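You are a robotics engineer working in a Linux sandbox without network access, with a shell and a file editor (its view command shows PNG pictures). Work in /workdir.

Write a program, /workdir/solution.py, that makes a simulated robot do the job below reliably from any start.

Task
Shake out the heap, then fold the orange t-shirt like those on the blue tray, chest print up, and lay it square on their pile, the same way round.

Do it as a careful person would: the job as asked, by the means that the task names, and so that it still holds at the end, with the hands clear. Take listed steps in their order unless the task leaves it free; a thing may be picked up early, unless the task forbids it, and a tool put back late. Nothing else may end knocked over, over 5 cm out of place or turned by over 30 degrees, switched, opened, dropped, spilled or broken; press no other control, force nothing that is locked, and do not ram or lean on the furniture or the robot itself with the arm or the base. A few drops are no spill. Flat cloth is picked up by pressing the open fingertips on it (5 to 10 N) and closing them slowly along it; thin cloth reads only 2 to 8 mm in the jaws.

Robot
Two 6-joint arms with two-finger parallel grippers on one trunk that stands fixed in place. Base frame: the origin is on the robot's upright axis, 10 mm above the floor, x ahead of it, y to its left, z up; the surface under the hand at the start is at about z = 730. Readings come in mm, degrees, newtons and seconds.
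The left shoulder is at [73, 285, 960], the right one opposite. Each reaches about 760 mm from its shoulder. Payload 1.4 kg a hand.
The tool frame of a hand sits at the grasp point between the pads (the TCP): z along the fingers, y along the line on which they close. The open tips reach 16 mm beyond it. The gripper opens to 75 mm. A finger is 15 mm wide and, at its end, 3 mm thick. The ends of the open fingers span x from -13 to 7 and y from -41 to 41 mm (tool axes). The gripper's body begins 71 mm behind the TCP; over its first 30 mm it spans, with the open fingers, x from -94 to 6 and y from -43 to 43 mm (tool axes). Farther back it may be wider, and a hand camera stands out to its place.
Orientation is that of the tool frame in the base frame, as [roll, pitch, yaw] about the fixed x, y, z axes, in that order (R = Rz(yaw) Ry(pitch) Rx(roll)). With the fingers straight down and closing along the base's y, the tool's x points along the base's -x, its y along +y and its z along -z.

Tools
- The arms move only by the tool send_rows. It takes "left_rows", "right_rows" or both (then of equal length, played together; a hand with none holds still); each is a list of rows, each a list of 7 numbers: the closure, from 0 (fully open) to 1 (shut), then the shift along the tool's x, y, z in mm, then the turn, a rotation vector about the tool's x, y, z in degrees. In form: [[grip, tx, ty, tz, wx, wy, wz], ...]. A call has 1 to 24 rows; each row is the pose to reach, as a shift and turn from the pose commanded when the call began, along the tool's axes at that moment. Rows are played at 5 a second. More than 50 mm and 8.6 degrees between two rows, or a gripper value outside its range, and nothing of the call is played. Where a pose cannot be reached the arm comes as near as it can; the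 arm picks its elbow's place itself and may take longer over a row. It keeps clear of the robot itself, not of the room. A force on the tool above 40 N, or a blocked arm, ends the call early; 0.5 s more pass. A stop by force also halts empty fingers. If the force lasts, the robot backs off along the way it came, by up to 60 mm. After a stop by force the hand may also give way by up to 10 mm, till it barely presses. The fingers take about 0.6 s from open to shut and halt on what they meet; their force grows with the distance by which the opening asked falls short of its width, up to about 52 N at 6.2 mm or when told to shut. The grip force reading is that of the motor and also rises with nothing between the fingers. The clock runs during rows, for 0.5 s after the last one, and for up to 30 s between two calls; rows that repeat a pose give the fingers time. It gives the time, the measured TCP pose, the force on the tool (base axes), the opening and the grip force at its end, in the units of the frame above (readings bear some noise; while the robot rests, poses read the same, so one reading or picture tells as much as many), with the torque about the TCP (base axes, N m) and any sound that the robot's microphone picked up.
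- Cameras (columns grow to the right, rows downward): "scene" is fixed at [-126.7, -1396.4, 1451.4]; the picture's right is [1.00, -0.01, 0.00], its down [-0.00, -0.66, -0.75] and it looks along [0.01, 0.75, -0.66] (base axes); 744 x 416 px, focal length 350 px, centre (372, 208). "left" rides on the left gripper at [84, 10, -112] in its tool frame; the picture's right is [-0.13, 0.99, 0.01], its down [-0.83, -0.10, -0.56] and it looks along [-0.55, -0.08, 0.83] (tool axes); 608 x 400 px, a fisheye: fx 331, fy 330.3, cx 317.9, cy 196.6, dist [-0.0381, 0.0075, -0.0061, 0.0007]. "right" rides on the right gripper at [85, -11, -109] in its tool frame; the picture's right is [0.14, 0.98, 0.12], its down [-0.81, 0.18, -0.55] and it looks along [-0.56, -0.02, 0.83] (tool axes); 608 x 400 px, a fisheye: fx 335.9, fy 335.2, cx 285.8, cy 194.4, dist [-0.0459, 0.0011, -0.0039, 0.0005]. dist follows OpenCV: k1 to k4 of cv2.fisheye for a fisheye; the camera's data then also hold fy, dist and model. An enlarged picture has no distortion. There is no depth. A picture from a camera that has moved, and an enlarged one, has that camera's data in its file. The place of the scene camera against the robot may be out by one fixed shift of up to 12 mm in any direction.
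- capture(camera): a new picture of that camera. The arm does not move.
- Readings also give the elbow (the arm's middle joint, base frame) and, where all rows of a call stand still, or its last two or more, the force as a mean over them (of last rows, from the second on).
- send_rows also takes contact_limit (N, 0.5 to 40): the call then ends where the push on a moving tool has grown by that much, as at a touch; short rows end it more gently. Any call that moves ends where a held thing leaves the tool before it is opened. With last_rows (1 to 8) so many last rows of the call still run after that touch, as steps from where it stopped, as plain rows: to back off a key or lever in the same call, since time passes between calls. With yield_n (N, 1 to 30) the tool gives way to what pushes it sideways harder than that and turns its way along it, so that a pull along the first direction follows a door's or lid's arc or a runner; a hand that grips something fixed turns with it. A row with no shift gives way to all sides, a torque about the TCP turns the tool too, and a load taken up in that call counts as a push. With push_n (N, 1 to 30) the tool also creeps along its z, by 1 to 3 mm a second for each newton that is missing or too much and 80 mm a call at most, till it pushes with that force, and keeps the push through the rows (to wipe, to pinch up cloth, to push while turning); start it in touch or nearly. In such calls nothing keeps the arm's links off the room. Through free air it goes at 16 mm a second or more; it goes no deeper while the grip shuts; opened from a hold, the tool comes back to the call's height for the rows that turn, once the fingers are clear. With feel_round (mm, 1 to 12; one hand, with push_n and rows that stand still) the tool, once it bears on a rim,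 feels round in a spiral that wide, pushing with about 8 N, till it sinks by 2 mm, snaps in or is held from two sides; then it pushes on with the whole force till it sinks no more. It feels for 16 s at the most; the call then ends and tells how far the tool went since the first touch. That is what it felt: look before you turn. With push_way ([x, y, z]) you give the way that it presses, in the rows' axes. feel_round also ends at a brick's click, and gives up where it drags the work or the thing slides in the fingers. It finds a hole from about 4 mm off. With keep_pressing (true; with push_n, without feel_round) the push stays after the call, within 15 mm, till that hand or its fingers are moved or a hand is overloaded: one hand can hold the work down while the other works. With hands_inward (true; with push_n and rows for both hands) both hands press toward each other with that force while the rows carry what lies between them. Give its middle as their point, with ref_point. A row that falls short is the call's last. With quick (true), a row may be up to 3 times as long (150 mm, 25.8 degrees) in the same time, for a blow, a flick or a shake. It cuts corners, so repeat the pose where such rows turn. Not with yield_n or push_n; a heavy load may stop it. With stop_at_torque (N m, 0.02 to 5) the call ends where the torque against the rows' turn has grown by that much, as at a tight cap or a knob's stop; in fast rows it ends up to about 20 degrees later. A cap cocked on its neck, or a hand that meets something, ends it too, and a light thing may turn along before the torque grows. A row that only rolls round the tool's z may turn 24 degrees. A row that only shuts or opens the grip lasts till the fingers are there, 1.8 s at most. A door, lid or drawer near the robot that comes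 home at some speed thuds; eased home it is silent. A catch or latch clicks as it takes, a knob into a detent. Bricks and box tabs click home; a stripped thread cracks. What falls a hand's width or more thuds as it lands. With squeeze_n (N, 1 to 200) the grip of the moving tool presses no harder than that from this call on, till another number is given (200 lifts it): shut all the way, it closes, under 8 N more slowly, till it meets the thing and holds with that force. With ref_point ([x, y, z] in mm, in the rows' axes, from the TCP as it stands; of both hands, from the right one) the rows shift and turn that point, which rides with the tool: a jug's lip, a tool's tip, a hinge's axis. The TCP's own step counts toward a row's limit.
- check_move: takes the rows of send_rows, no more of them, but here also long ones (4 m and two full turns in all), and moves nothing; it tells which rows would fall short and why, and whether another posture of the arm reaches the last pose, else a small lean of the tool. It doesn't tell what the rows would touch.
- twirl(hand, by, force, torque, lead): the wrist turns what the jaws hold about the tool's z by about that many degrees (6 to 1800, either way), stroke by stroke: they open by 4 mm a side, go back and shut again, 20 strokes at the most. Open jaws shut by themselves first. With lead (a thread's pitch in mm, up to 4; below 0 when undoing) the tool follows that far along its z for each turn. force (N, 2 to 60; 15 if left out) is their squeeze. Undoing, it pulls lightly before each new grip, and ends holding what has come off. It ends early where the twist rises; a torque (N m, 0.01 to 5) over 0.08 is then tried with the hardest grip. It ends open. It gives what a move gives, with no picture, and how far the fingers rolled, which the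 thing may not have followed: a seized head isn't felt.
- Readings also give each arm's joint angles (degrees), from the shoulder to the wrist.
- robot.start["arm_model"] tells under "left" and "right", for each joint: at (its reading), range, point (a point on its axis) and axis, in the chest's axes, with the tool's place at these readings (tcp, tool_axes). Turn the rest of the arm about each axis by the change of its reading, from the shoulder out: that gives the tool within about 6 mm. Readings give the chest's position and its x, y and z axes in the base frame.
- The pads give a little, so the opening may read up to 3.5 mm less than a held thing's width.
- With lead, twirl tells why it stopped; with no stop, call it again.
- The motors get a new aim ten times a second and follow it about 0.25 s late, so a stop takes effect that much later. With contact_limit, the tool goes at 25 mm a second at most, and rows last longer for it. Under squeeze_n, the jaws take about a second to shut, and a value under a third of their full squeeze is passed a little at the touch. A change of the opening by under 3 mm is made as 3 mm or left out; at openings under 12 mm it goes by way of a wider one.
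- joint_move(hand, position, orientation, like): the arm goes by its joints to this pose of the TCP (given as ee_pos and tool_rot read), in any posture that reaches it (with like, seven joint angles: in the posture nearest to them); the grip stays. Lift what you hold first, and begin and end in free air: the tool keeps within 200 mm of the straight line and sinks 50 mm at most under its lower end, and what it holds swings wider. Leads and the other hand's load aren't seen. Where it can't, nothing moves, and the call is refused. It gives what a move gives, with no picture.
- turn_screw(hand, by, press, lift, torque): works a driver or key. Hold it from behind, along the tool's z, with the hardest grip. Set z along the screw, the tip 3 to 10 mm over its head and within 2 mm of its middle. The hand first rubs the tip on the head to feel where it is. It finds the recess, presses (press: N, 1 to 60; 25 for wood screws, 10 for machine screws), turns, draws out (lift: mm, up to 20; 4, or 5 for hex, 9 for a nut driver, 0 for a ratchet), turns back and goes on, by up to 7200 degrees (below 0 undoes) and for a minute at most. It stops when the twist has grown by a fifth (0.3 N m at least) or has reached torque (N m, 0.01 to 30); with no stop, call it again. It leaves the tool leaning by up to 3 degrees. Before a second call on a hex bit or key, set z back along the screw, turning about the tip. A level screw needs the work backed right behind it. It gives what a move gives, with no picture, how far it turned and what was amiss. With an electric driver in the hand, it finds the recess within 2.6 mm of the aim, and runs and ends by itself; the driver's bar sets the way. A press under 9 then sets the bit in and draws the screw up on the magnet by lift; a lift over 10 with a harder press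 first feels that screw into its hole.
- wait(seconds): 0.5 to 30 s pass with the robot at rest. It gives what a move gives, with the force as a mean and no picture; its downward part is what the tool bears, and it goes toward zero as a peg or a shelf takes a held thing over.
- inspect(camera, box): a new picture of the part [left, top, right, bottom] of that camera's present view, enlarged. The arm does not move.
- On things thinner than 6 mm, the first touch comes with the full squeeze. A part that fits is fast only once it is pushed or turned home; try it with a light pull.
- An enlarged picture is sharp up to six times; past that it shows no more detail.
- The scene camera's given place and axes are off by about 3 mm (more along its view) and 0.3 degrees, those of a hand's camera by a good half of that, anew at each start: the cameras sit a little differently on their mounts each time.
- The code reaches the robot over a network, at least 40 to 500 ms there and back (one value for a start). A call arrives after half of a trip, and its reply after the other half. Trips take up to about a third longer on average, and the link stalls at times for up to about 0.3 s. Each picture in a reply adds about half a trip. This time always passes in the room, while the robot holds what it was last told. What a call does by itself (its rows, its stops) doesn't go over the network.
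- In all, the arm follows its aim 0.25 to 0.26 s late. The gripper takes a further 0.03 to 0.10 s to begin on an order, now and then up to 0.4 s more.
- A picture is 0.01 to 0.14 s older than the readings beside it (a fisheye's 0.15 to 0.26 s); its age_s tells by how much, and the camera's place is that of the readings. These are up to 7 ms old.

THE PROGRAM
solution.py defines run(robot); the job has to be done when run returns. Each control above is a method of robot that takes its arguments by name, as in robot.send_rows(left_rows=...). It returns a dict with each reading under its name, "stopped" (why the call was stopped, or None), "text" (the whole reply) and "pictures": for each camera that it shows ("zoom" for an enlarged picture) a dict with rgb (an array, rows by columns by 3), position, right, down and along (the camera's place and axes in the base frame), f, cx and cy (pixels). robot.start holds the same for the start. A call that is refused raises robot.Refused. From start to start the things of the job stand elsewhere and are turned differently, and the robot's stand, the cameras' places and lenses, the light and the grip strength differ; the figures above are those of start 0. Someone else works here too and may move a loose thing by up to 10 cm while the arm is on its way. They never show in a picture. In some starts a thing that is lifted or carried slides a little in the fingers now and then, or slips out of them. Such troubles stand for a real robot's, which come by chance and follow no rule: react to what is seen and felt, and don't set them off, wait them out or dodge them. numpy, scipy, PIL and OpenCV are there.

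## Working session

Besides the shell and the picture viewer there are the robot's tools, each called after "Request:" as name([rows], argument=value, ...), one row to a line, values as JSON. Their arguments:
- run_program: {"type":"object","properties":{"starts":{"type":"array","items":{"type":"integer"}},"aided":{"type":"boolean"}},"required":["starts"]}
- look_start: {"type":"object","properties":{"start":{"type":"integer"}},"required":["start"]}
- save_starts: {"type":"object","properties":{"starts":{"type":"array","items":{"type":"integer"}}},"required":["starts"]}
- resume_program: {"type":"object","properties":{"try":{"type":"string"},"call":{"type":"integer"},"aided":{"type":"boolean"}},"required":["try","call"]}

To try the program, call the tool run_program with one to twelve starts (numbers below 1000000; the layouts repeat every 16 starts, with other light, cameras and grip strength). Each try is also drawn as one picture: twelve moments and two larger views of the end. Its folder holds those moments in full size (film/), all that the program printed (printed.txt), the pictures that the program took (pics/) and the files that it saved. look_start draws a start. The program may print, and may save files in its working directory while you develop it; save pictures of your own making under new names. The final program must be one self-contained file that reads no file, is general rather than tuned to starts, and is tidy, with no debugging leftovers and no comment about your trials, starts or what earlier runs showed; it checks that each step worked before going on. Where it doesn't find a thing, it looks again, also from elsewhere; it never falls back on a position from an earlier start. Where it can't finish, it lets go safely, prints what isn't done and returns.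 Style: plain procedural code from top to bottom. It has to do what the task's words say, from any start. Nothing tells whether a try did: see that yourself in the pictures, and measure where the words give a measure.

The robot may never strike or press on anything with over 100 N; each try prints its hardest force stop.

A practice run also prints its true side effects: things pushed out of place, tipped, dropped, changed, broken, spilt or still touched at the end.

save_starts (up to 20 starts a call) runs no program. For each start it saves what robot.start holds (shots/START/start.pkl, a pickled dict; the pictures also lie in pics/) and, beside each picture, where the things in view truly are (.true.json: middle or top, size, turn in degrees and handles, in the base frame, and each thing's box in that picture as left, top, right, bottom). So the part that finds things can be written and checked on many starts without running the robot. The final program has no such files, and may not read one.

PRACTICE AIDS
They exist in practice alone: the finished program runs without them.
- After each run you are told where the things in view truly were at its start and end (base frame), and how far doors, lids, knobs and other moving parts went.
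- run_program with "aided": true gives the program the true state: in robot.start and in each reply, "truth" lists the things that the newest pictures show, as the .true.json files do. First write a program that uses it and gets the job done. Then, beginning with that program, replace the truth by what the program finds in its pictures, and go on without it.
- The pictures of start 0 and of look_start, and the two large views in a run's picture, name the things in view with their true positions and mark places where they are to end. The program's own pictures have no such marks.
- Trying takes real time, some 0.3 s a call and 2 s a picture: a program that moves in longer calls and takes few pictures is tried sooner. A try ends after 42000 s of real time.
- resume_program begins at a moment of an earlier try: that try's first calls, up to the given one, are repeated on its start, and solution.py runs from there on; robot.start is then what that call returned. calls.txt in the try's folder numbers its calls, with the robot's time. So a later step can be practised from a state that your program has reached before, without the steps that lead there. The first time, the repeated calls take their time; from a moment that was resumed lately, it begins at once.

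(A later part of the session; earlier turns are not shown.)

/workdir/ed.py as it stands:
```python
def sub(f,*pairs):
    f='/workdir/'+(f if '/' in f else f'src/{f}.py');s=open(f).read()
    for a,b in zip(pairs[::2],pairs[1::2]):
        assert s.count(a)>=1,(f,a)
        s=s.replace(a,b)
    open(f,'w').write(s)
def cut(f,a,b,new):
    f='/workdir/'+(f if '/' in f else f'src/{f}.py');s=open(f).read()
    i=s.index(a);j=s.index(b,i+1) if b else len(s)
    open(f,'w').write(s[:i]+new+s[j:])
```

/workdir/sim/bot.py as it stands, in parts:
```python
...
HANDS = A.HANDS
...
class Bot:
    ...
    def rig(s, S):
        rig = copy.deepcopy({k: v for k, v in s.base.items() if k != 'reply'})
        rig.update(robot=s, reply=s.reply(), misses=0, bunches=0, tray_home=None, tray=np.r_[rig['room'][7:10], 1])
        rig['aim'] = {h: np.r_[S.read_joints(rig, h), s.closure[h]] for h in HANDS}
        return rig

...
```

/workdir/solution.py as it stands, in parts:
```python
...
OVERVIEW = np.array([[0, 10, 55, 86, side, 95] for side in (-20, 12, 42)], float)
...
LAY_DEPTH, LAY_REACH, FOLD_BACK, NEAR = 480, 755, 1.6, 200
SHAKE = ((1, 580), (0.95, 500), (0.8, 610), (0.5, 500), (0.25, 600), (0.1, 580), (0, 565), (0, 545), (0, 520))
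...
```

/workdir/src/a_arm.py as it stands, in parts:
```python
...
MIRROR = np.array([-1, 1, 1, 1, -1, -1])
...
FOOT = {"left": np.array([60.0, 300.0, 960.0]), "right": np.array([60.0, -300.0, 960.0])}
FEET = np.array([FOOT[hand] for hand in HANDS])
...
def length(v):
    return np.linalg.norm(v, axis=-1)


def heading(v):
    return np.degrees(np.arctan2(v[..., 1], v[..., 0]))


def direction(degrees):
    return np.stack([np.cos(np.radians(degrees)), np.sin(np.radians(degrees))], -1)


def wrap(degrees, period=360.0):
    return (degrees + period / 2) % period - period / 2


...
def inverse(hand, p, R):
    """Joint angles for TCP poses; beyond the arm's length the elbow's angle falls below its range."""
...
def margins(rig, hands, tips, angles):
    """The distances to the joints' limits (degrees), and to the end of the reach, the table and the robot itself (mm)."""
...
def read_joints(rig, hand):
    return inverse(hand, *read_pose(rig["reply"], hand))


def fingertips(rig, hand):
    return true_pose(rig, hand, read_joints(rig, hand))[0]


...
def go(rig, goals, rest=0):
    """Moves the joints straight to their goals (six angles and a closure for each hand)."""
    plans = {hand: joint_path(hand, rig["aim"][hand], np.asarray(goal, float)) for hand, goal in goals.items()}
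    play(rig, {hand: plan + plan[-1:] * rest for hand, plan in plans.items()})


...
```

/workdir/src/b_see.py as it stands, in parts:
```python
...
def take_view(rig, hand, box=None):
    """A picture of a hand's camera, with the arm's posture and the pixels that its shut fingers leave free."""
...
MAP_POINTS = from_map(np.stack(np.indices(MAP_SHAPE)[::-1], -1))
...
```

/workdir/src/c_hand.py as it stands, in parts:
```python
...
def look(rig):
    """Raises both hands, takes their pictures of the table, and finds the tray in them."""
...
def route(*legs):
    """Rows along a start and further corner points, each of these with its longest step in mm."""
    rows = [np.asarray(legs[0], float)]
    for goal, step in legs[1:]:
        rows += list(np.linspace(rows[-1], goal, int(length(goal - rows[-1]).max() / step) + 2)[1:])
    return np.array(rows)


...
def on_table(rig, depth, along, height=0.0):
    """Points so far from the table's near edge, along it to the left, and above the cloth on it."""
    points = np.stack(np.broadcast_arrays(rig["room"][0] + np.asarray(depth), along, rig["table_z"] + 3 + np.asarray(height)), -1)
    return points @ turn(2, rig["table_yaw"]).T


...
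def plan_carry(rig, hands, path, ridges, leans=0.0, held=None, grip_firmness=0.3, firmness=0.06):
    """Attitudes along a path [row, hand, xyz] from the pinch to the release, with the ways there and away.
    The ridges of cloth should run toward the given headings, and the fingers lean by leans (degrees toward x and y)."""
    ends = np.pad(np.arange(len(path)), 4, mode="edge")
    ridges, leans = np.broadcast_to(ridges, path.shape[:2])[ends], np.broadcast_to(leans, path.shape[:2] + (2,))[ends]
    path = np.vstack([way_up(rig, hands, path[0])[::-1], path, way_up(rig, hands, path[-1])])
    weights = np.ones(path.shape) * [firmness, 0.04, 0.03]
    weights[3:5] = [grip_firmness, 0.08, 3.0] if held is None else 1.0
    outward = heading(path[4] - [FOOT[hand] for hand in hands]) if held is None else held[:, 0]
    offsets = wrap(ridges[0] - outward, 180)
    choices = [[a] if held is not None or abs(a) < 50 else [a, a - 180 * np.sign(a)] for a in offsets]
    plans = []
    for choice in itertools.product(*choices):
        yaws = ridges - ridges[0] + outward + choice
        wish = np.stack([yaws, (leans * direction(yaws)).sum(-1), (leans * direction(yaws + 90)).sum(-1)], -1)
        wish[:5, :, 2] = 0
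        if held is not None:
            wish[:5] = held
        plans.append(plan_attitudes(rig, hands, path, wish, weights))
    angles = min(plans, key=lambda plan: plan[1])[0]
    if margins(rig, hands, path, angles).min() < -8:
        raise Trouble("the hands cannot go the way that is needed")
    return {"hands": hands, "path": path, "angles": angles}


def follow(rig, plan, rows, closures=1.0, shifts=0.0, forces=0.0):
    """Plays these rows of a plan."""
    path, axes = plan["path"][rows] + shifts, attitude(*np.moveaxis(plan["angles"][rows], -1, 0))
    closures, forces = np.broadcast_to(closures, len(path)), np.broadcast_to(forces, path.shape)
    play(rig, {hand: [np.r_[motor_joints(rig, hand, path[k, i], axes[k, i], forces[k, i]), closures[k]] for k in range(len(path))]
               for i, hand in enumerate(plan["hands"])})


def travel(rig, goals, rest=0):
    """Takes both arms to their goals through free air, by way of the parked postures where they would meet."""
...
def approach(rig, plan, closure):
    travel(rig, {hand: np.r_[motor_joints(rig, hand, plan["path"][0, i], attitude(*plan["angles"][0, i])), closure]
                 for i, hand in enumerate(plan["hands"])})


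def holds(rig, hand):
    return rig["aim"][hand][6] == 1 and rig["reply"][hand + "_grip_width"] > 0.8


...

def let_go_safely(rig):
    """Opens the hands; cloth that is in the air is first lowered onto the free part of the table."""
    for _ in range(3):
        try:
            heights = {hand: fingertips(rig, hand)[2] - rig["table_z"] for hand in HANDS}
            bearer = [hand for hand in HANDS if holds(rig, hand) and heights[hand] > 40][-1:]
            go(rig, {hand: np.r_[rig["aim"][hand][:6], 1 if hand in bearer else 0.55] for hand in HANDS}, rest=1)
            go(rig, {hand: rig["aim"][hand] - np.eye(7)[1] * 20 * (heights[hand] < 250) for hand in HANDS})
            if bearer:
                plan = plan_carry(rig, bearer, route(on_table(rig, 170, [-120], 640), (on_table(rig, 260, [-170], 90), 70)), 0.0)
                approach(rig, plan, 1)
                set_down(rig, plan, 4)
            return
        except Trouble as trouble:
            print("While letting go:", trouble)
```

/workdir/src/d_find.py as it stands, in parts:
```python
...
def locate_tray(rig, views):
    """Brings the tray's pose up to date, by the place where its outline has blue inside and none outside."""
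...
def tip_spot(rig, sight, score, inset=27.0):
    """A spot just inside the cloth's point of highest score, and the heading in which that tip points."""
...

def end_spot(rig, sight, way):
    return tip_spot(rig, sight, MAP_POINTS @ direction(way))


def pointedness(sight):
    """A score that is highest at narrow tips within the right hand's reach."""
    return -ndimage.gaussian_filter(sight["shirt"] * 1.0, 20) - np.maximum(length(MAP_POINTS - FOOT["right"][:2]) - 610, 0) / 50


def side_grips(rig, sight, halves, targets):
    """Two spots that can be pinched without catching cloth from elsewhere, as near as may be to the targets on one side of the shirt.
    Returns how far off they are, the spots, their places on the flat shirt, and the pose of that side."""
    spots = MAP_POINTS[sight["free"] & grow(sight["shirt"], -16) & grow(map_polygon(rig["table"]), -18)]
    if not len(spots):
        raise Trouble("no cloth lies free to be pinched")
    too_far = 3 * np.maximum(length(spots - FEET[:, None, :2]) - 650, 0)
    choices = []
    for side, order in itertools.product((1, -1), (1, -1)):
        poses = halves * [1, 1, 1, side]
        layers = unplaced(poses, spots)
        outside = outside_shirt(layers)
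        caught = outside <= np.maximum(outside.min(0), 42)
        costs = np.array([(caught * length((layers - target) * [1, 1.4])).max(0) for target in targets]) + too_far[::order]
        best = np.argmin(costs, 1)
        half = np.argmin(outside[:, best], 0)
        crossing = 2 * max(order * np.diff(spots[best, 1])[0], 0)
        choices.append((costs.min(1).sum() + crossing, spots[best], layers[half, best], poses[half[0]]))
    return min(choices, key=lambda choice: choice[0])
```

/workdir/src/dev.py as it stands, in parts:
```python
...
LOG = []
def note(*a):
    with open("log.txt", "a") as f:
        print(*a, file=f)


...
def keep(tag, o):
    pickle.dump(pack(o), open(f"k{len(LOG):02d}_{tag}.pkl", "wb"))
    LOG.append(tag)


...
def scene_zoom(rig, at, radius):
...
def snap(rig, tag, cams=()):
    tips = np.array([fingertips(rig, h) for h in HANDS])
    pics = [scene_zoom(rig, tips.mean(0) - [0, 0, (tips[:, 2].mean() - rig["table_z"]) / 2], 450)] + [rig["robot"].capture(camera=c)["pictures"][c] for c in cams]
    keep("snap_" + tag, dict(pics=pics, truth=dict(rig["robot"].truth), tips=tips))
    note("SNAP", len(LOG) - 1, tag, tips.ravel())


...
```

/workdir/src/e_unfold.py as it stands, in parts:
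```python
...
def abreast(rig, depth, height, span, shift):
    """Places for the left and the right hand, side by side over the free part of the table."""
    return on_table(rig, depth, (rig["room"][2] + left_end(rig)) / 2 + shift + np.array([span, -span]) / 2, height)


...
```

```bash
cd /workdir && cat src/e_unfold.py src/f_fold.py src/g_main.py
```

```text
# ---------------------------------------------------------------- shaking out

# A shoulder and the hem's corner below it, on the flat shirt.
SIDE_GRIPS = np.array([[182.0, 92.0], [182.0, 647.0]])
# The hands' way with the hanging shirt: share of the distance from the table's near edge, and height.
SHAKE = ((1, 580), (1, 480), (1, 600), (0.9, 480), (0.7, 590), (0.45, 575), (0.2, 560), (0.05, 545), (0, 520))
BRING = ((1, 580), (0.85, 580), (0.55, 575), (0.25, 560), (0.05, 545), (0, 520))
LAY = ((0, 480), (0, 425), (0, 360), (0, 290), (0.03, 220), (0.12, 160), (0.26, 110), (0.42, 70), (0.58, 45), (0.74, 30), (0.88, 28),
       (0.97, 28), (1, 26))


def left_end(rig):
    """How far to the left the shirt may lie."""
    return min(table_coordinates(rig, tray_corners(rig))[:, 1].min() - 25, 200)


def shake_with_one_hand(rig, spot):
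    """Lifts the shirt clear of the table by one spot, shakes it and lays it down lengthwise."""
    spot = at_height(spot, rig["table_z"] + 3)[None]
    top = 1570 - rig["table_z"]
    first, last = np.array([[75.0, -550]]), np.array([[360.0, min(left_end(rig), 120) - 20]])
    while length(on_table(rig, *last[0]) - FOOT["right"]) > 735:
        last -= [8, 3]
    high, low = (on_table(rig, 150, [-450], height) for height in (top, top - 125))
    above, touching, down = (on_table(rig, *(first + share * (last - first)).T, height) for share, height in ((0, top - 110), (0.2, 590), (1, 25)))
    path = route(spot, (spot + up(60), 70), (at_height(0.6 * spot + 0.4 * high, spot[:, 2] + 330), 130), (low - up(100), 130), (high, 80),
                 (low, 130), (high, 130), (low, 130), (high, 130), (above, 65), (touching, 70), (down, 110))
    ridges = heading(path - FOOT["right"]) - np.interp(path[..., 2], [1000, 1500], [0, 80])
    plan = plan_carry(rig, ["right"], path, ridges, grip_firmness=0.06)
    pinch(rig, plan)
    set_down(rig, plan)


def abreast(rig, depth, height, span, shift):
    """Places for the left and the right hand, side by side over the free part of the table."""
    return on_table(rig, depth, (rig["room"][2] + left_end(rig)) / 2 + shift + np.array([span, -span]) / 2, height)


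def swing(start, goal, shares):
    """Rows for two hands that turn the line between them rather than shorten it."""
    shares = np.asarray(shares)[:, None]
    a, b = start[0] - start[1], goal[0] - goal[1]
    spans = length(a[:2]) + shares * (length(b[:2]) - length(a[:2]))
    lines = np.c_[direction(heading(a) + shares[:, 0] * wrap(heading(b) - heading(a))) * spans, a[2] + shares * (b[2] - a[2])]
    middles = start.mean(0) + shares * (goal.mean(0) - start.mean(0))
    return np.stack([middles + lines / 2, middles - lines / 2], 1)


def lift_and_stretch(rig, spots, ridges, expected, raised, shift):
    """Lifts the shirt by two spots and parts the hands till it is taut; returns their attitudes and the distance that keeps it so."""
    spots = at_height(spots, rig["table_z"] + 3)
    span = min(length(spots[0] - spots[1]), 720)
    path = swing(spots, abreast(rig, 100, 0, span, shift), [0, 0, 0.1, 0.25, 0.45, 0.65, 0.85, 1])
    path = path + np.array([0, 0.1, 0.27, 0.45, 0.63, 0.8, 0.92, 1])[:, None, None] * at_height(np.zeros((2, 2)), 580 + raised)
    lines = np.unwrap(heading(path[:, 0] - path[:, 1]), period=360)[[*range(8), 7], None]
    span = np.clip(expected + 65, span + 65, span + 140)
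    path = np.vstack([path, [abreast(rig, 100, 580 + raised, span, shift)]])
    plan = plan_carry(rig, HANDS, path, lines + wrap(ridges - lines[0], 180) * np.linspace(1, 0, len(path))[:, None], grip_firmness=0.1)
    pinch(rig, plan)
    while True:
        follow(rig, plan, slice(5, -4))
        reached = length((fingertips(rig, "left") - fingertips(rig, "right"))[:2])
        if span - reached > 28 or span > 830:
            return plan["angles"][-5], reached - 0.3 * (span - reached)
        span += 90
        path = np.array([abreast(rig, 100, 580 + raised, span - less, shift) for less in (90, 0)])
        plan = plan_carry(rig, HANDS, path, lines[-1], held=plan["angles"][-5])


def shake_with_both_hands(rig, spots, ridges, expected=700.0, hem=(0, 0), reach=668.0, way=SHAKE, back=0):
    """Shakes the shirt out by two spots, lowers it past the table's near edge and draws it up over that, away from the robot.
    A hand at the hem is held a little higher, so that the collar hangs flat."""
    order = np.argsort(-spots[:, 1])
    spots, ridges, hem = spots[order], np.broadcast_to(ridges, 2)[order], np.array(hem)[order]
    raised, shift = 45.0 * hem, 25.0 * (hem[0] - hem[1])
    held, span = lift_and_stretch(rig, spots, ridges, expected, raised, shift)
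    near, far = np.maximum(200 - abreast(rig, 0, 0, span, shift)[:, 0], -40), np.full(2, 510.0)
    for _ in range(60):
        far -= 4 * (length((abreast(rig, far, 0, span, shift) - FEET)[:, :2]) > reach)
    far = np.minimum(far, far.min() + 50)
    path = [abreast(rig, near + share * (100 - near), height + raised, span, shift) for share, height in way]
    path += [abreast(rig, near + share * (far - near), height + raised * (1 if back else 1 - share), span, shift) for share, height in LAY]
    if back:
        path += [abreast(rig, far - b * raised, 26 + rise * raised, span, shift) for b, rise in ((0.6, 0.7), (1.3, 0.3), (back, -0.1))]
    set_down(rig, plan_carry(rig, HANDS, np.array(path), rig["table_yaw"] + 90, held=held), 4)


FAR_GRIPS, FOLD_BACK = np.array([[11.0, 72.0], [6.0, 642.0]]), 0


def shake_again(rig, sight, state, width):
    """Makes the shake that suits how the shirt lies, and tells how it should lie then:
    in a long "bunch", "spread" from two hands, or on its front with the far side "folded" in."""
    if state in ("spread", "folded"):
        halves, share = fit_shirt(rig, sight)
        off, spots, places, pose = side_grips(rig, sight, halves, SIDE_GRIPS)
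        pose, shown = fit_side(rig, sight, pose)
        note("FIT", round(share, 2), round(off), places.ravel(), pose, (shown * 100).round(), len(sight["print"]), shows_print(sight, pose))
        if off < 45 and shows_print(sight, pose) and lies_flat(shown):
            places = FAR_GRIPS + [width / 2, 0]
            spots = np.array([spot_on_shirt(sight, pose, place) for place in places])
            shake_with_both_hands(rig, spots, pose[2], length(places[1] - places[0]), (0, 1), 725, BRING, FOLD_BACK)
            return "folded"
        if off < 330 and (share > 0.58 or shows_print(sight, pose)):
            shake_with_both_hands(rig, spots, heading(spots[1] - spots[0]), length(places[1] - places[0]), (0, 1), 700)
            return "spread"
        corner = tip_spot(rig, sight, pointedness(sight) - np.interp(beyond(sight["fold"], MAP_POINTS), [-500, -150, -100], [0, 0.25, 1]))
        ends = np.array([end_spot(rig, sight, sight["fold"][0] + angle) for angle in (75, -75)])
        apart = length((ends - corner)[:, :2])
        best = np.argmin(np.abs(apart - 480) + [0, 1000 * (length(corner[:2] - FOOT["left"][:2]) > 655)])
        if apart[best] > 280:
            spots = np.array([corner, ends[best]])
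            shake_with_both_hands(rig, spots, spots[:, 2], apart[best] + 30)
            return "spread"
    way = rig["table_yaw"] + 63
    if state == "bunch":
        spots = np.array([end_spot(rig, sight, way), end_spot(rig, sight, way + 180)])
        if length(spots[0, :2] - spots[1, :2]) > 540 - 30 * rig["bunches"]:
            shake_with_both_hands(rig, spots, spots[:, 2])
            return "spread"
    rig["bunches"] = rig["bunches"] + 1 if state == "bunch" else 0
    shake_with_one_hand(rig, end_spot(rig, sight, way + 180) if state == "bunch" else tip_spot(rig, sight, pointedness(sight)))
    return "bunch"


def lies_flat(shown):
    """Whether the collar, the shoulder and the side show where they should in the silhouette."""
    return shown[[NECK, COLLAR, SHOULDER_SEAM]].mean() > 0.5 and shown[[CHEST_SIDE, WAIST_SIDE]].mean() > 0.6 and shown[[SLEEVE, CUFF, UNDERARM]].mean() > 0.25


def far_fold(sight, pose):
    """How far the folded far side lies from the shirt's middle, at the shoulder and at the hem, and how crooked it is."""
    across, down = unplaced(pose, MAP_POINTS[sight["shirt"]]).T
    stations = np.arange(70, 650, 20)
    edge = -ndimage.minimum(across, np.digitize(down, stations), range(1, len(stations)))
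    line = np.polyfit(stations[1:] - 10, edge, 1)
    return np.polyval(line, [60, 665]), np.abs(edge - np.polyval(line, stations[1:] - 10)).max()


# ---------------------------------------------------------------- folding

SLEEVE_GRIP = np.array([322.0, 196.0])
SIDE_FOLD = (5.0, -5.0)


def carry(rig, path, ridges, leans=0.0, **how):
    """Pinches the cloth with both hands at the path's first row and lets go at its last."""
    plan = plan_carry(rig, HANDS, path, ridges, leans)
    pinch(rig, plan, **how)
    set_down(rig, plan)


def fold_near_side(rig, sight, pose, line):
    """Turns the near sleeve and hem corner over onto the shirt's back, about a line so far from its middle at the shoulder and the hem."""
    candidates = np.array([spot_on_shirt(sight, pose, SLEEVE_GRIP - shift * np.array([0.8, 0.6])) for shift in range(0, 90, 8)])
    sleeve = candidates[np.argmax(np.minimum(table_coordinates(rig, candidates)[:, 0], 24))]
    grips = unplaced(pose, np.array([sleeve, spot_on_shirt(sight, pose, SIDE_GRIPS[1])]))
    lines = np.interp(grips[:, 1], [60, 665], line) + SIDE_FOLD
    radii = grips[:, 0] - lines
    path = [at_height(placed(pose, grips), rig["table_z"] + 3)]
    for out, rise in ((0.93, 0.2), (0.75, 0.5), (0.45, 0.8), (0.1, 0.97), (-0.2, 0.92), (-0.5, 0.72), (-0.75, 0.45), (-0.92, 0.2), (-1, 0.03)):
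        xy = placed(pose, np.c_[lines + out * radii, grips[:, 1] + [0, 5]])
        path.append(at_height(xy, rig["table_z"] + 22 + rise * (radii - 10)))
    order = 1 if path[0][0, 1] > path[0][1, 1] else -1
    leans = np.linspace(0, 45, len(path))[:, None, None] * direction(pose[2] + 90 * pose[3])
    carry(rig, np.array(path)[:, ::order], pose[2], leans, opening=44)


def near_side_grips(strip):
    """Spots at the shoulder and at the hem on the near side of the lengthwise folded shirt."""
    near = int(direction(strip["pose"][2] + 90)[0] < 0)
    across = strip["sides"][near, [2, -3]] + 22 * (1 - 2 * near)
    return placed(strip["pose"], np.c_[across, [85, strip["length"] - 40]])


def pull_nearer(rig, strip):
    """Draws the lengthwise folded shirt by its near side to the table's edge."""
    spots = at_height(near_side_grips(strip), rig["table_z"] + 4)
    spots = spots[np.argsort(-spots[:, 1])]
    along = min(table_coordinates(rig, spots.mean(0))[1], -275 - 5 * rig["table_yaw"]) + np.array([0.5, -0.5]) * (length(spots[0] - spots[1]) + 4)
    depth = max(32, 290 - on_table(rig, 0, -100)[0])
    path = route(spots, (spots + up(12), 20), (on_table(rig, depth, along, 14), 55))
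    carry(rig, path, strip["pose"][2], opening=44)


def fold_in_half(rig, strip):
    """Draws the left end up till the right end is within both hands' reach, and lays it on that."""
    pose, total = strip["pose"], strip["length"]
    by_collar = direction(pose[2])[1] < 0
    inset = 62 if by_collar else 24
    across = strip["sides"][:, 0 if by_collar else -1] + [24, -24]
    spots = at_height(placed(pose, np.c_[across, [inset if by_collar else total - inset] * 2]), rig["table_z"] + 4)
    spots = spots[np.argsort(spots[:, 0])]
    ahead = at_height(direction(pose[2]) * (-1 if by_collar else 1), 0)
    goal = -total / 2
    while length((spots[1 if by_collar else 0] + goal * ahead - FOOT["left"])[:2]) > 630:
        goal += 5
    free, tail = total - inset, goal - 45
    lying = free + FRICTION * 280 - np.sqrt((FRICTION * 280) ** 2 + 280 ** 2 + 2 * FRICTION * 280 * free)
    top = tail + lying + FRICTION * lying * np.arccosh(1 + 280 / (FRICTION * lying))
    radius = (free - 45) / 2
    way = list(route((0, 0), (np.array([0, 25]), 30), (np.array([0.3 * top, 150]), 65), (np.array([top, 280]), 50))) + [(top, 280)]
    way += [((top + goal + radius) / 2, 280)]
    way += [(goal + radius * (1 - out), 28 + rise * (radius - 28)) for out, rise in ((0, 0.98), (0.2, 0.88), (0.45, 0.7), (0.68, 0.48), (0.86, 0.26), (0.97, 0.08), (1, 0))]
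    path = np.array([spots + shift * ahead + up(height) for shift, height in way])
    leans = np.linspace(-20, 40, len(path))[:, None, None] * ahead[:2]
    carry(rig, path, pose[2] + 90, leans, opening=48)


FRICTION = 0.5


def collar_grips(packet, width):
    return placed(packet["pose"], [[25 - width / 2, 62], [width / 2 - 25, 62]])


def rim_spots(rig, tray):
    """Points on the tray's right rim, from its far end to its near end."""
    return placed(tray, [[2 - rig["room"][10] / 2, ahead] for ahead in range(100, -161, -20)])


def slide_tray(rig, spot, goal):
    """Takes the tray's rim at a spot with the left hand and slides it to the goal."""
    path = at_height(route([spot], ([goal], 16)), rig["table_z"] + 5)
    lever, way = spot - rig["tray"][:2], goal - spot
    turning = np.degrees((lever[0] * way[1] - lever[1] * way[0]) / (160 ** 2 + lever @ lever))
    plan = plan_carry(rig, ["left"], path, rig["tray"][2] + np.linspace(0, turning, len(path))[:, None], grip_firmness=2.0, firmness=2.0)
    plan["angles"][:, :, 1:] = plan["angles"][np.argmax(np.abs(plan["angles"][4:-4, 0, 1])) + 4, :, 1:] * [1, 0]
    pinch(rig, plan, opening=26, force=2, rows=1)
    follow(rig, plan, slice(4, -4), forces=at_height(6 * unit(way), -1))
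    set_down(rig, plan, len(path) + 3, 22)


def bring_tray_in_reach(rig):
    """Draws the tray nearer till the right hand reaches the pile's right side; returns the last sight and the pile."""
    for _ in range(4):
        sight = look_at_table(rig)
        pile = find_pile(rig, sight["views"])
        corners = [placed(pile["pose"], [[-108, down], [108, down]]) for down in (62, pile["length"])]
        lack = length(corners - FOOT["right"][:2]).min(1).max() - 720
        if lack < 5:
            return sight, pile
        if rig["tray_home"] is None:
            rig["tray_home"] = rig["tray"]
        spots = rim_spots(rig, rig["tray"])
        spot = spots[np.argmax(length(spots - FOOT["left"][:2]) < 570)]
        slide_tray(rig, spot, spot + (lack + 12) * unit(FOOT["right"][:2] - spot))
    raise Trouble("the tray could not be drawn within reach")


def put_tray_back(rig):
    """Slides the tray back to where it stood; tells whether it is there."""
    for tries_left in range(5, -1, -1):
        if rig["tray_home"] is None:
            return True
        try:
            look(rig)
            spots, goals = rim_spots(rig, rig["tray"]), rim_spots(rig, rig["tray_home"])
            off = np.abs(rig["tray"] - rig["tray_home"])
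            if length(off[:2]) < (15 if tries_left else 40) and off[2] < (6 if tries_left else 20):
                rig["tray_home"] = None
            elif tries_left:
                best = np.argmax(length(goals - spots) * (length(spots - FOOT["left"][:2]) < 570) * (length(goals - FOOT["left"][:2]) < 580))
                slide_tray(rig, spots[best], goals[best])
        except Trouble as trouble:
            print(trouble)
            let_go_safely(rig)
    return rig["tray_home"] is None


def lay_on_pile(rig, packet, pile, face_up):
    """Hangs the folded shirt by its shoulders and lays it on the pile, fold first."""
    spots = at_height(collar_grips(packet, packet["sides"][1, 0] - packet["sides"][0, 0]), rig["table_z"] + 5)[::1 if face_up else -1]
    goals = at_height(collar_grips(pile, length(spots[0] - spots[1]) + 50), rig["table_z"] + 42)
    back, ahead = (at_height(direction(thing["pose"][2]), 0) for thing in (packet, pile))
    hang = packet["length"] - 62
    path = [spots + share * hang * back + up(rise * hang) for share, rise in ((0, 0), (0.02, 0.12), (0.15, 0.38), (0.35, 0.65), (0.55, 0.9), (0.7, 1.15))]
    above = goals + (hang + 15) * ahead
    path += list(swing(path[-1], above + up(hang + 50), (1 - np.cos(np.linspace(0, np.pi, 11)[1:])) / 2))
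    path += [above + up(hang + 50)] * 2
    path += [goals + share * (hang + 15) * ahead + up(30 + rise * (hang - 30))
             for share, rise in ((1, 1.08), (0.97, 0.93), (0.85, 0.78), (0.68, 0.62), (0.5, 0.46), (0.32, 0.3), (0.16, 0.16), (0.05, 0.06), (0, 0))]
    path = np.array(path)
    lines = np.unwrap(heading(path[:, 0] - path[:, 1]), period=360)[:, None]
    carry(rig, path, lines, opening=52, force=9)


# ---------------------------------------------------------------- the job

def is_neat(shape, size):
    """Whether a folded shirt has this length and width, straight sides and full corners."""
    note("NEAT", shape["pose"], round(shape["length"]), round(shape["width"]), round(shape["fill"], 3), shape["sides"][:, ::4].round().ravel())
    sides = shape["sides"]
    return (abs(shape["length"] - size[0]) < 0.06 * size[0] and abs(shape["width"] - size[1]) < 20 and np.ptp(sides) < size[1] + 26
            and np.abs(sides - np.median(sides, 1)[:, None]).max() < 14 and shape["fill"] > 0.92)


def next_step(rig, state, way, size):
    """Checks how the last step came out and makes the next one. Returns the state that should follow and the heading from collar to hem."""
    sight = look_at_table(rig)
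    if state == "folded":
        pose, shown = fit_side(rig, sight, side_grips(rig, sight, fit_shirt(rig, sight)[0], SIDE_GRIPS)[3])
        far, crooked = far_fold(sight, pose)
        note("FAR", pose, (shown * 100).round(), far, crooked, len(sight["print"]))
        if lies_flat(shown) and len(sight["print"]) < 100 and np.abs(far - size[1] / 2).max() < FAR_TOLERANCE and crooked < 14:
            fold_near_side(rig, sight, pose, size[1] + 0.4 * (far.mean() - size[1] / 2) - far)
            return "strip", pose[2]
    if state == "strip":
        strip = measure(sight["shirt"], way)
        grips = near_side_grips(strip)
        if not is_neat(strip, (HALF_OUTLINE[-1, 1], size[1])):
            shake_with_both_hands(rig, grips, way, length(grips[0] - grips[1]), (0, 1), 700)
            return "spread", None
        if table_coordinates(rig, grips)[:, 0].max() > 100:
            pull_nearer(rig, strip)
            return "strip", way
        fold_in_half(rig, strip)
        return "packet", way
    if state == "packet":
        if is_neat(measure(sight["shirt"], 90), size):
            sight, pile = bring_tray_in_reach(rig)
            lay_on_pile(rig, measure(sight["shirt"], 90), pile, direction(way)[1] < 0)
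            return "laid", pile
    return shake_again(rig, sight, state, size[1]), None


FAR_TOLERANCE = 24


def job(rig, state="heap", way=None):
    pile = find_pile(rig, look(rig))
    size = pile["length"], pile["width"] - 4
    note("PILE", pile["pose"], size)
    for _ in range(STEPS):
        try:
            note("STATE", state, way, rig["tray_home"])
            state, way = next_step(rig, state, way, size)
            rig["misses"] = 0
        except Trouble as trouble:
            note("TROUBLE", trouble)
            rig["misses"] += 1
            if rig["misses"] > 1 or any(holds(rig, hand) and fingertips(rig, hand)[2] > rig["table_z"] + 40 for hand in HANDS):
                state = "heap"
            let_go_safely(rig)
        if state == "laid" or out_of_time():
            break
    look(rig)
    put_tray_back(rig)


STEPS = 16


def run(robot):
    rig = new_rig(robot)
    if robot.start["clock"] > 1:
        return resume(rig)
    globals().update(VARIANTS.get(which_start(robot), {}))
    hold_still(rig)
    survey(rig)
    keep("rig", rig)
    job(rig)


VARIANTS = {}
```

```bash
cd /workdir && cat src/dev.py; cat sim/m1.py; cat sim/two.sh
```

```text
import pickle, time, os, traceback
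np.set_printoptions(precision=1, suppress=True, linewidth=200)
LOG = []


def note(*a):
    with open("log.txt", "a") as f:
        print(*a, file=f)


def pack(o):
    if isinstance(o, dict):
        return {k: 0 if k == "field" else (("png", cv2.imencode(".png", v.astype(np.uint8))[1], v.dtype) if k in ("rgb", "free", "shirt", "cloth") else pack(v)) for k, v in o.items() if k not in ("robot", "log", "bare")}
    if isinstance(o, list):
        return [pack(v) for v in o]
    return o


def keep(tag, o):
    pickle.dump(pack(o), open(f"k{len(LOG):02d}_{tag}.pkl", "wb"))
    LOG.append(tag)


class Spy:
    def __init__(s, robot):
        s.r, s.start, s.Refused, s.truth, s.t0, s.clock = robot, robot.start, robot.Refused, {}, time.time(), robot.start.get("clock", 0)

    def __getattr__(s, name):
        def call(**kw):
            t = time.time()
            r = getattr(s.r, name)(**kw)
            seen = set()
            for thing in r.get("truth") or []:
                n = thing["name"] + ("2" if thing["name"] in seen else "")
                seen.add(n)
                s.truth[n] = thing
            if name in ("send_rows", "wait"):
                n = max([len(kw.get(h + "_rows", [])) for h in HANDS])
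                note(f"[{r['clock']:.1f} +{r['clock'] - s.clock:.1f} w{time.time() - t:.0f}/{time.time() - s.t0:.0f}] {name} n{n} {'Q' if kw.get('quick') else ''}", r["stopped"] or "",
                     *[f"{h[0]}: {np.array(r[h + '_ee_pos'])} F{np.array(r[h + '_ft_force'])} g{r[h + '_grip_width']}/{r[h + '_grasp_force']}" for h in HANDS if h + "_rows" in kw])
                extra = [l for l in r["text"].splitlines() if not l.startswith(("left_", "right_", "clock", "chest", "truth"))]
                if extra:
                    note("    TEXT", " | ".join(extra)[:600])
                s.clock = r["clock"]
            return r
        return call


def new_rig(robot):
    rig = {"robot": Spy(robot), "reply": robot.start}
    rig["aim"] = {hand: np.r_[read_joints(rig, hand), 1 - robot.start[hand + "_grip_width"] / 75] for hand in HANDS}
    SCENE.append(robot.start["pictures"].get("scene"))
    return rig


def which_start(robot):
    for n in range(16):
        if np.allclose(pickle.load(open(f"/workdir/shots/{n}/start.pkl", "rb"))["left_ee_pos"], robot.start["left_ee_pos"], atol=0.6):
            return n


def look_at_table(rig):
    views, zooms = [], []
    for k, q in enumerate(OVERVIEW):
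        travel(rig, {"left": np.r_[q * MIRROR, 1], "right": np.r_[q, 1]}, rest=1)
        views += [take_view(rig, hand) for hand in HANDS]
        zooms += [take_view(rig, hand, [150, 0, 450, 300]) for hand in HANDS]
    side = scene_zoom(rig, (480, -130, 760), 520)
    sight = read_table(rig, views)
    keep("look", dict(sight, field=0, zooms=zooms, side=side, tray=rig["tray"], truth=dict(rig["robot"].truth)))
    note("LOOK", len(LOG) - 1)
    return sight


def scene_zoom(rig, at, radius):
    cam = SCENE[0]
    (u, v), r = project(cam, np.array(at, float)), radius * cam["f"] / length(np.array(at) - cam["position"])
    h, w = cam["rgb"].shape[:2]
    try:
        return rig["robot"].inspect(camera="scene", box=[int(max(u - r, 0)), int(max(v - r * 0.7, 0)), int(min(u + r, w)), int(min(v + r * 0.7, h))])["pictures"]["zoom"]
    except Exception as e:
        note("zoom", e)


def snap(rig, tag, cams=()):
    tips = np.array([fingertips(rig, h) for h in HANDS])
    pics = [scene_zoom(rig, tips.mean(0) - [0, 0, (tips[:, 2].mean() - rig["table_z"]) / 2], 450)] + [rig["robot"].capture(camera=c)["pictures"][c] for c in cams]
    keep("snap_" + tag, dict(pics=pics, truth=dict(rig["robot"].truth), tips=tips))
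    note("SNAP", len(LOG) - 1, tag, tips.ravel())


SCENE = []
plain_plan_carry, plain_let_go, plain_follow = plan_carry, let_go, follow


def plan_carry(*a, **k):
    p = plain_plan_carry(*a, **k)
    if len(p["path"]) > 11:
        note("PLAN", traceback.extract_stack()[-3].name, len(p["path"]), round(p["cost"]), p["room"].min().round(), p["room"].argmin(), p["path"][4].ravel(), p["angles"][4].ravel(), p["path"][-5].ravel(), p["angles"][-5].ravel())
    return p


def let_go(rig, plan, *a):
    if len(plan["hands"]) == 2 or plan["hands"][0] == "left":
        snap(rig, "down", plan["hands"])
    plain_let_go(rig, plan, *a)


def follow(rig, plan, rows, *a, **k):
    stop = {"lay_on_pile": 21, "fold_in_half": len(plan["path"]) - 12}.get(traceback.extract_stack()[-3].name)
    if stop and rows == slice(5, -4):
        plain_follow(rig, plan, slice(5, stop))
        snap(rig, "up", HANDS)
        rows = slice(stop, -4)
    plain_follow(rig, plan, rows, *a, **k)


plain_shake_and_lay = shake_and_lay


def shake_and_lay(rig, *a):
    snap(rig, "taut", HANDS)
    plain_shake_and_lay(rig, *a)
import time,sys
from bot import *
from mont import mont
import traceback
S=program('a_arm','b_see','c_hand','d_find','e_unfold','f_fold','g_main')
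np.set_printoptions(precision=0,suppress=True,linewidth=250)
for k,v in os.environ.items():
    if k.startswith('S_'):setattr(S,k[2:],eval(v))
S.note=lambda *a:a[0]!='STATE' and print(*[str(x)[-200:] for x in a],flush=True);S.out_of_time=lambda:False
pa=S.plan_attitudes
def spy(rig,hands,path,*a):
    r=pa(rig,hands,path,*a);m=S.margins(rig,hands,path,r[0]);LAST.append((round(r[1]),m.min().round(),np.unravel_index(m.argmin(),m.shape),len(path)));return r
S.plan_attitudes=spy;pc=S.plan_carry;LAST=[]
def spy2(*a,**k):
    LAST.clear()
    try:return pc(*a,**k)
    finally:
        if min(LAST)[1]<1:print('plan',traceback.extract_stack()[-2].name,np.hstack(min(LAST)))
S.plan_carry=spy2
lt=S.look
def look(rig):
    s=lt(rig);c=b.points().mean(0)
    if b.active!=look.t:ims.append(b.close(c,f'{seed} {C.crossings()} {b.active:.0f}',1.9 if np.ptp(b.points(),axis=0).max()>480 else 1.2));C.PAR[6]=9
    look.t=b.active;np.save(f'data/s{C.NV}_{seed}_{len(ims)-n0}.npy',C.P[:,:3]);return s
S.look=look
st=S.slide_tray
def slide(rig,spot,goal):
    a0=b.active;st(rig,spot,goal);b.active=a0;room=b.base['room'];l,w=spot-room[7:9],goal-spot;a=np.degrees((l[0]*w[1]-l[1]*w[0])/(160**2+l@l));T=S.turn(2,a)[:2,:2]
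    room[7:9]=goal+T@(room[7:9]-spot);room[9]+=a;b.pile[:2]=goal+T@(b.pile[:2]-spot);b.pile_yaw+=a;b.world()
S.slide_tray=slide;hd=S.holds;S.holds=lambda rig,h:any(f.name=='slide' for f in traceback.extract_stack()) or hd(rig,h)
ims=[];N=int(C.env('N',11))
if __name__=='__main__':
  for seed in map(int,sys.argv[2:]):
    n0=len(ims);b=Bot(seed);b.heap();rig=b.rig(S);look.t=0;print('SEED',seed)
    try:S.job(rig)
    except Exception:short_errors(*sys.exc_info())
    while len(ims)%N:ims.append(ims[0]*0)
    mont(ims,sys.argv[1],N,1600//N,1800//N)
#!/bin/bash
# two.sh script "seeds a" "seeds b"
cd /workdir/sim; export OMP_NUM_THREADS=1; rm -f /tmp/a.jpg /tmp/b.jpg
env $EA python3 $1 /tmp/a.jpg $2 > /tmp/a.log 2>&1 &
env $EB python3 $1 /tmp/b.jpg $3 > /tmp/b.log 2>&1; wait; cat /tmp/a.log /tmp/b.log; python3 cat.py a b
```

View /workdir/v/m.jpg

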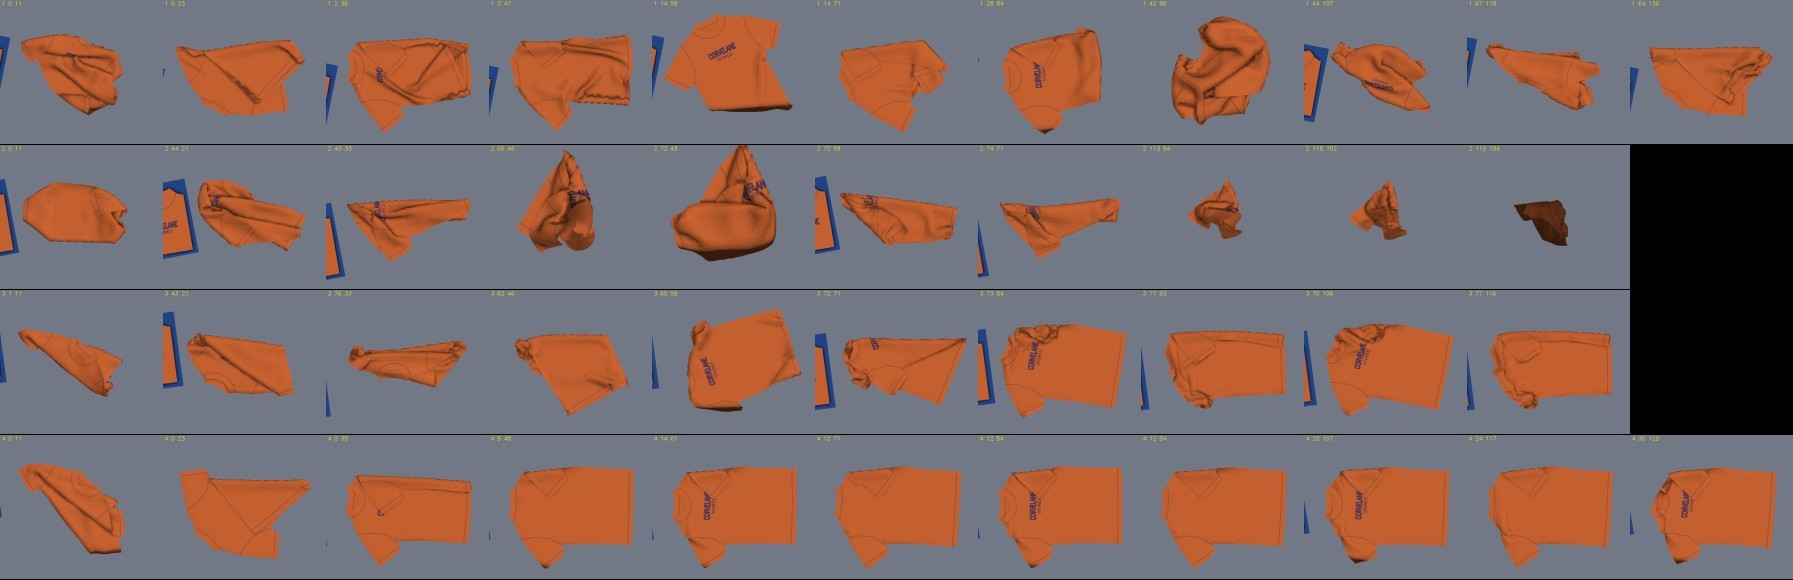

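```bash
cd /workdir && cat ed.py build.sh vw.py sn.py hires.py lk.py prog.py | cut -c1-260
```

```text
def sub(f,*pairs):
    f='/workdir/'+(f if '/' in f else f'src/{f}.py');s=open(f).read()
    for a,b in zip(pairs[::2],pairs[1::2]):
        assert s.count(a)>=1,(f,a)
        s=s.replace(a,b)
    open(f,'w').write(s)
def cut(f,a,b,new):
    f='/workdir/'+(f if '/' in f else f'src/{f}.py');s=open(f).read()
    i=s.index(a);j=s.index(b,i+1) if b else len(s)
    open(f,'w').write(s[:i]+new+s[j:])
#!/bin/bash
# build.sh parts... -> solution.py
cd /workdir; cat "$@" > solution.py; python3 -m py_compile solution.py
"""vw.py run starts cols mm [k numbers]: looks of real runs from above, with true corners and the pinches that followed"""
import sys,re
from hires import *
from mont import mont
run,starts,cols,mm=sys.argv[1],sys.argv[2].split(','),int(sys.argv[3]),float(sys.argv[4]);want=sys.argv[5:]
box=eval(S.os.environ.get('BOX','(150,820,-680,260)'));ims=[]
px=lambda p:(int((box[3]-p[1])/mm),int((box[1]-p[0])/mm))
for n in starts:
    d=f'runs/{run}_start{n}';rig=load(d+'/k00_rig.pkl');log=open(d+'/log.txt').read()
    for f in sorted(glob.glob(d+'/k*_look.pkl')):
        i=int(re.search(r'/k(\d+)',f)[1])
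        if want and str(i) not in want and f'{n}:{i}' not in want:continue
        k=load(f);im=hires(k,rig,box,mm/2,float(S.os.environ.get('H',5)));im=cv2.resize(im,None,fx=.5,fy=.5,interpolation=cv2.INTER_AREA)
        t=k['truth'].get('orange t-shirt')
        if t and 'own_corners' in t:
            for p,c in zip(t['own_corners']+[t['neck']],[(0,0,255),(0,255,255),(0,255,0),(255,255,0),(255,0,255)]):cv2.circle(im,px(p),4,c,1)
        m=re.search(rf'LOOK {i}\n(?:(?!LOOK).)*?PLAN (\w+)[^\[]*\[([^\]]*)\]',log,re.S)
        if m:
            for p in np.array(m[2].split(),float).reshape(-1,3):cv2.drawMarker(im,px(p),(255,255,255),0,9,1)
        cv2.putText(im,f'{n}:{i} {m[1] if m else ""}',(3,12),0,.45,(0,255,255),1);ims.append(im)
mont(ims,'v/m.jpg',cols,*ims[0].shape[:2])
"""sn.py run cols w h n:k[:i] ..."""
import sys
from lk import *
from mont import mont
ims=[]
for a in sys.argv[5:]:
    n,k,*i=a.split(':');s=load(f'runs/{sys.argv[1]}_start{n}/k{int(k):02d}_*.pkl')
    for j,p in enumerate(s.get('pics') or [s['side']]):
        if p is not None and (not i or str(j) in i[0]):
            im=p['rgb'][...,::-1].copy();cv2.putText(im,f'{n}:{k}',(3,22),0,.8,(0,255,255),2);ims.append(im)
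mont(ims,'v/m.jpg',int(sys.argv[2]),int(sys.argv[4]),int(sys.argv[3]))
from lk import *
import solution as S
def hires(k,rig,box=(200,800,-640,200),mm=1.0,h=5):
    X,Y=np.meshgrid(np.arange(box[1],box[0],-mm),np.arange(box[3],box[2],-mm),indexing='ij')
    P=np.dstack([X,Y,X*0+rig['table_z']+h]);rgb=np.zeros(X.shape+(3,),np.uint8);best=np.zeros(X.shape)
    for v,w in [(v,1) for v in k['views']]+[(v,1.3) for v in k['zooms']]:
        c=S.true_camera(v,rig['errors'][v['hand']]);px=S.project(c,P);f=S.sample(v['free'],px,0)>0
        worth=f*w*(1.3 if v['hand']=='right' else 1)*(c['position'][2]-P[...,2])/S.length(P-c['position']);m=worth>best
        rgb[m]=S.sample(c['rgb'],px)[m];best=np.maximum(best,worth)
    return rgb[...,::-1].copy()
import pickle,cv2,numpy as np,glob
def unpack(o):
    if isinstance(o,dict): return {k:unpack(v) for k,v in o.items()}
    if isinstance(o,list): return [unpack(v) for v in o]
    if isinstance(o,tuple) and len(o)==3 and isinstance(o[0],str) and o[0]=='png': return cv2.imdecode(o[1],-1).astype(o[2])
    return o
def load(f): return unpack(pickle.load(open(sorted(glob.glob(f))[0],'rb')))
import types,numpy as np
from lk import *
np.set_printoptions(precision=0,suppress=True,linewidth=200)
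S=types.ModuleType('S')
for p in 'a_arm b_see c_hand d_find e_unfold f_fold'.split():exec(compile(open(f'/workdir/src/{p}.py').read(),p,'exec'),S.__dict__)
def rig_of(d):
    r=load(d+'/k*_rig.pkl');r['misses']=0;r['tray']=np.r_[r['room'][7:10],1];return r
```

```bash
cd /workdir && cat > /tmp/e.py <<'EOF'
from ed import *
sub('c_hand','''    if margins(rig, hands, path, angles).min() < -8:
''','''    room = margins(rig, hands, path, angles).min(-1)
    if room.min() < -28 or (held is None and room[4] < -8):
''')
cut('c_hand','def let_go_safely',None,'''def let_go_safely(rig):
    """Opens the hands; cloth that is in the air is first lowered onto the free part of the table."""
    for tries_left in (2, 1, 0):
        try:
            heights = {hand: fingertips(rig, hand)[2] - rig["table_z"] for hand in HANDS}
            bearer = [hand for hand in HANDS if holds(rig, hand) and heights[hand] > 40 and tries_left][-1:]
            go(rig, {hand: np.r_[rig["aim"][hand][:6], 1 if hand in bearer else 0.55] for hand in HANDS}, rest=1)
            go(rig, {hand: rig["aim"][hand] - np.eye(7)[1] * 20 * (heights[hand] < 250) for hand in HANDS})
            if bearer:
                along = -40 if bearer == ["left"] else -300
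                path = route(on_table(rig, 150, [along], 640), (on_table(rig, 280, [0.3 * along - 110], 90), 70))
                plan = plan_carry(rig, bearer, path, heading(path - FOOT[bearer[0]]), grip_firmness=0.06)
                approach(rig, plan, 1)
                set_down(rig, plan, 4)
            return
        except Trouble as trouble:
            print("While letting go:", trouble)
''')
sub('d_find','''def end_spot(rig, sight, way):
    return tip_spot(rig, sight, MAP_POINTS @ direction(way))
''','''def out_of_reach(hand, xy):
    return np.maximum(length(xy - FOOT[hand][:2]) - 650, 0)


def end_spot(rig, sight, way):
    return tip_spot(rig, sight, MAP_POINTS @ direction(way) - 3 * out_of_reach("left" if wrap(way) > 0 else "right", MAP_POINTS))
''','''np.maximum(length(MAP_POINTS - FOOT["right"][:2]) - 610, 0) / 50''','''out_of_reach("right", MAP_POINTS) / 20''',
'''    too_far = 3 * np.maximum(length(spots - FEET[:, None, :2]) - 650, 0)
''','''    too_far = [3 * out_of_reach(hand, spots) for hand in HANDS]
''')
sub('e_unfold','''hem=(0, 0), reach=668.0, way=SHAKE, back=0):''','''hem=(0, 0), reach=668.0, depth=510.0, way=SHAKE, back=0):''',
'''np.full(2, 510.0)
    for _ in range(60):
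''','''np.full(2, depth)
    for _ in range(60):
        near += 2 * (length((abreast(rig, near, 0, span, shift) - FEET)[:, :2]) < 215)
''','''(0, 1), 725, BRING, FOLD_BACK)''','''(0, 1), 725, 478.0 + 25 * bool(FOLD_BACK), BRING, FOLD_BACK)''',
'''1000 * (length(corner[:2] - FOOT["left"][:2]) > 655)]''','''100 * out_of_reach("left", corner[:2])]''')
sub('f_fold','goal - 45','goal - 35','(free - 45)','(free - 35)','62], [width / 2 - 25, 62]]','66], [width / 2 - 25, 66]]','packet["length"] - 62','packet["length"] - 66')
sub('sim/bot.py','''np.r_[S.read_joints(rig, h), s.closure[h]]''','''np.r_[S.inverse(h, *s.cmd[h]), s.closure[h]]''')
sub('dev','''"reply": robot.start}''','''"reply": robot.start, "misses": 0, "bunches": 0, "shakes": 0, "tray_home": None}''',
'''"chest", "truth"))]''','''"chest", "truth")) and "joints allow" not in l]''')
cut('dev','def look_at_table','def scene_zoom','''def look(rig):
    views, zooms = [], []
    for k, q in enumerate(OVERVIEW):
        travel(rig, {"left": np.r_[q * MIRROR, 1], "right": np.r_[q, 1]}, rest=1)
        views += [take_view(rig, hand) for hand in HANDS]
        zooms += [take_view(rig, hand, [150, 0, 450, 300]) for hand in HANDS]
    side = scene_zoom(rig, (480, -30, 760), 600)
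    locate_tray(rig, views)
    keep("look", dict(views=views, zooms=zooms, side=side, tray=rig["tray"], truth=dict(rig["robot"].truth)))
    note("LOOK", len(LOG) - 1)
    note("TRAY", rig["tray"], "calls", rig["robot"].calls)
    return views


T0, LIMIT = time.time(), 95


def out_of_time():
    return time.time() - T0 > LIMIT * 60 or os.path.exists("/workdir/ctl/stop")


''')
sub('dev','''robot.start.get("clock", 0)
''','''robot.start.get("clock", 0)
        s.calls = 0
''','''            seen = set()
''','''            seen = set()
            s.calls += 1
''')
cut('dev','SCENE = []',None,'''SCENE = []
SNAPS = {"lay_on_pile": (7, 21, -9, -4), "fold_in_half": (-12, -4), "fold_near_side": (-4,)}
plain_plan_carry, plain_set_down = plan_carry, set_down


def caller():
    return [f.name for f in traceback.extract_stack() if f.name not in ("carry", "plan_carry", "set_down", "caller")][-1]


def plan_carry(rig, *a, **k):
    p = plain_plan_carry(rig, *a, **k)
    room = margins(rig, p["hands"], p["path"], p["angles"])
    if len(p["path"]) > 11:
        note("PLAN", caller(), len(p["path"]), room.min().round(), *np.unravel_index(room.argmin(), room.shape), p["path"][4].ravel(), p["angles"][4].ravel(), p["path"][-5].ravel(), p["angles"][-5].ravel())
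    return p


def set_down(rig, plan, first=5, *a):
    for stop in SNAPS.get(caller(), ()):
        stop %= len(plan["path"])
        follow(rig, plan, slice(first, stop))
        snap(rig, caller(), HANDS)
        first = stop
    plain_set_down(rig, plan, first, *a)
''')
EOF
python3 /tmp/e.py 2>&1 || PYTHONPATH=/workdir python3 /tmp/e.py; ls ctl; head -5 runs/011_start*/calls.txt | head -20
```

```text
==> runs/011_start0/calls.txt <==
1 2.6 s send_rows
2 4.1 s send_rows
3 5.5 s send_rows
4 7.2 s send_rows
5 8.8 s send_rows

==> runs/011_start1/calls.txt <==
1 2.6 s send_rows
2 4.0 s send_rows
3 5.6 s send_rows
4 7.0 s send_rows
5 8.5 s send_rows

==> runs/011_start3/calls.txt <==
1 2.6 s send_rows
2 4.0 s send_rows
3 5.4 s send_rows
4 6.9 s send_rows
5 8.3 s send_rows
```

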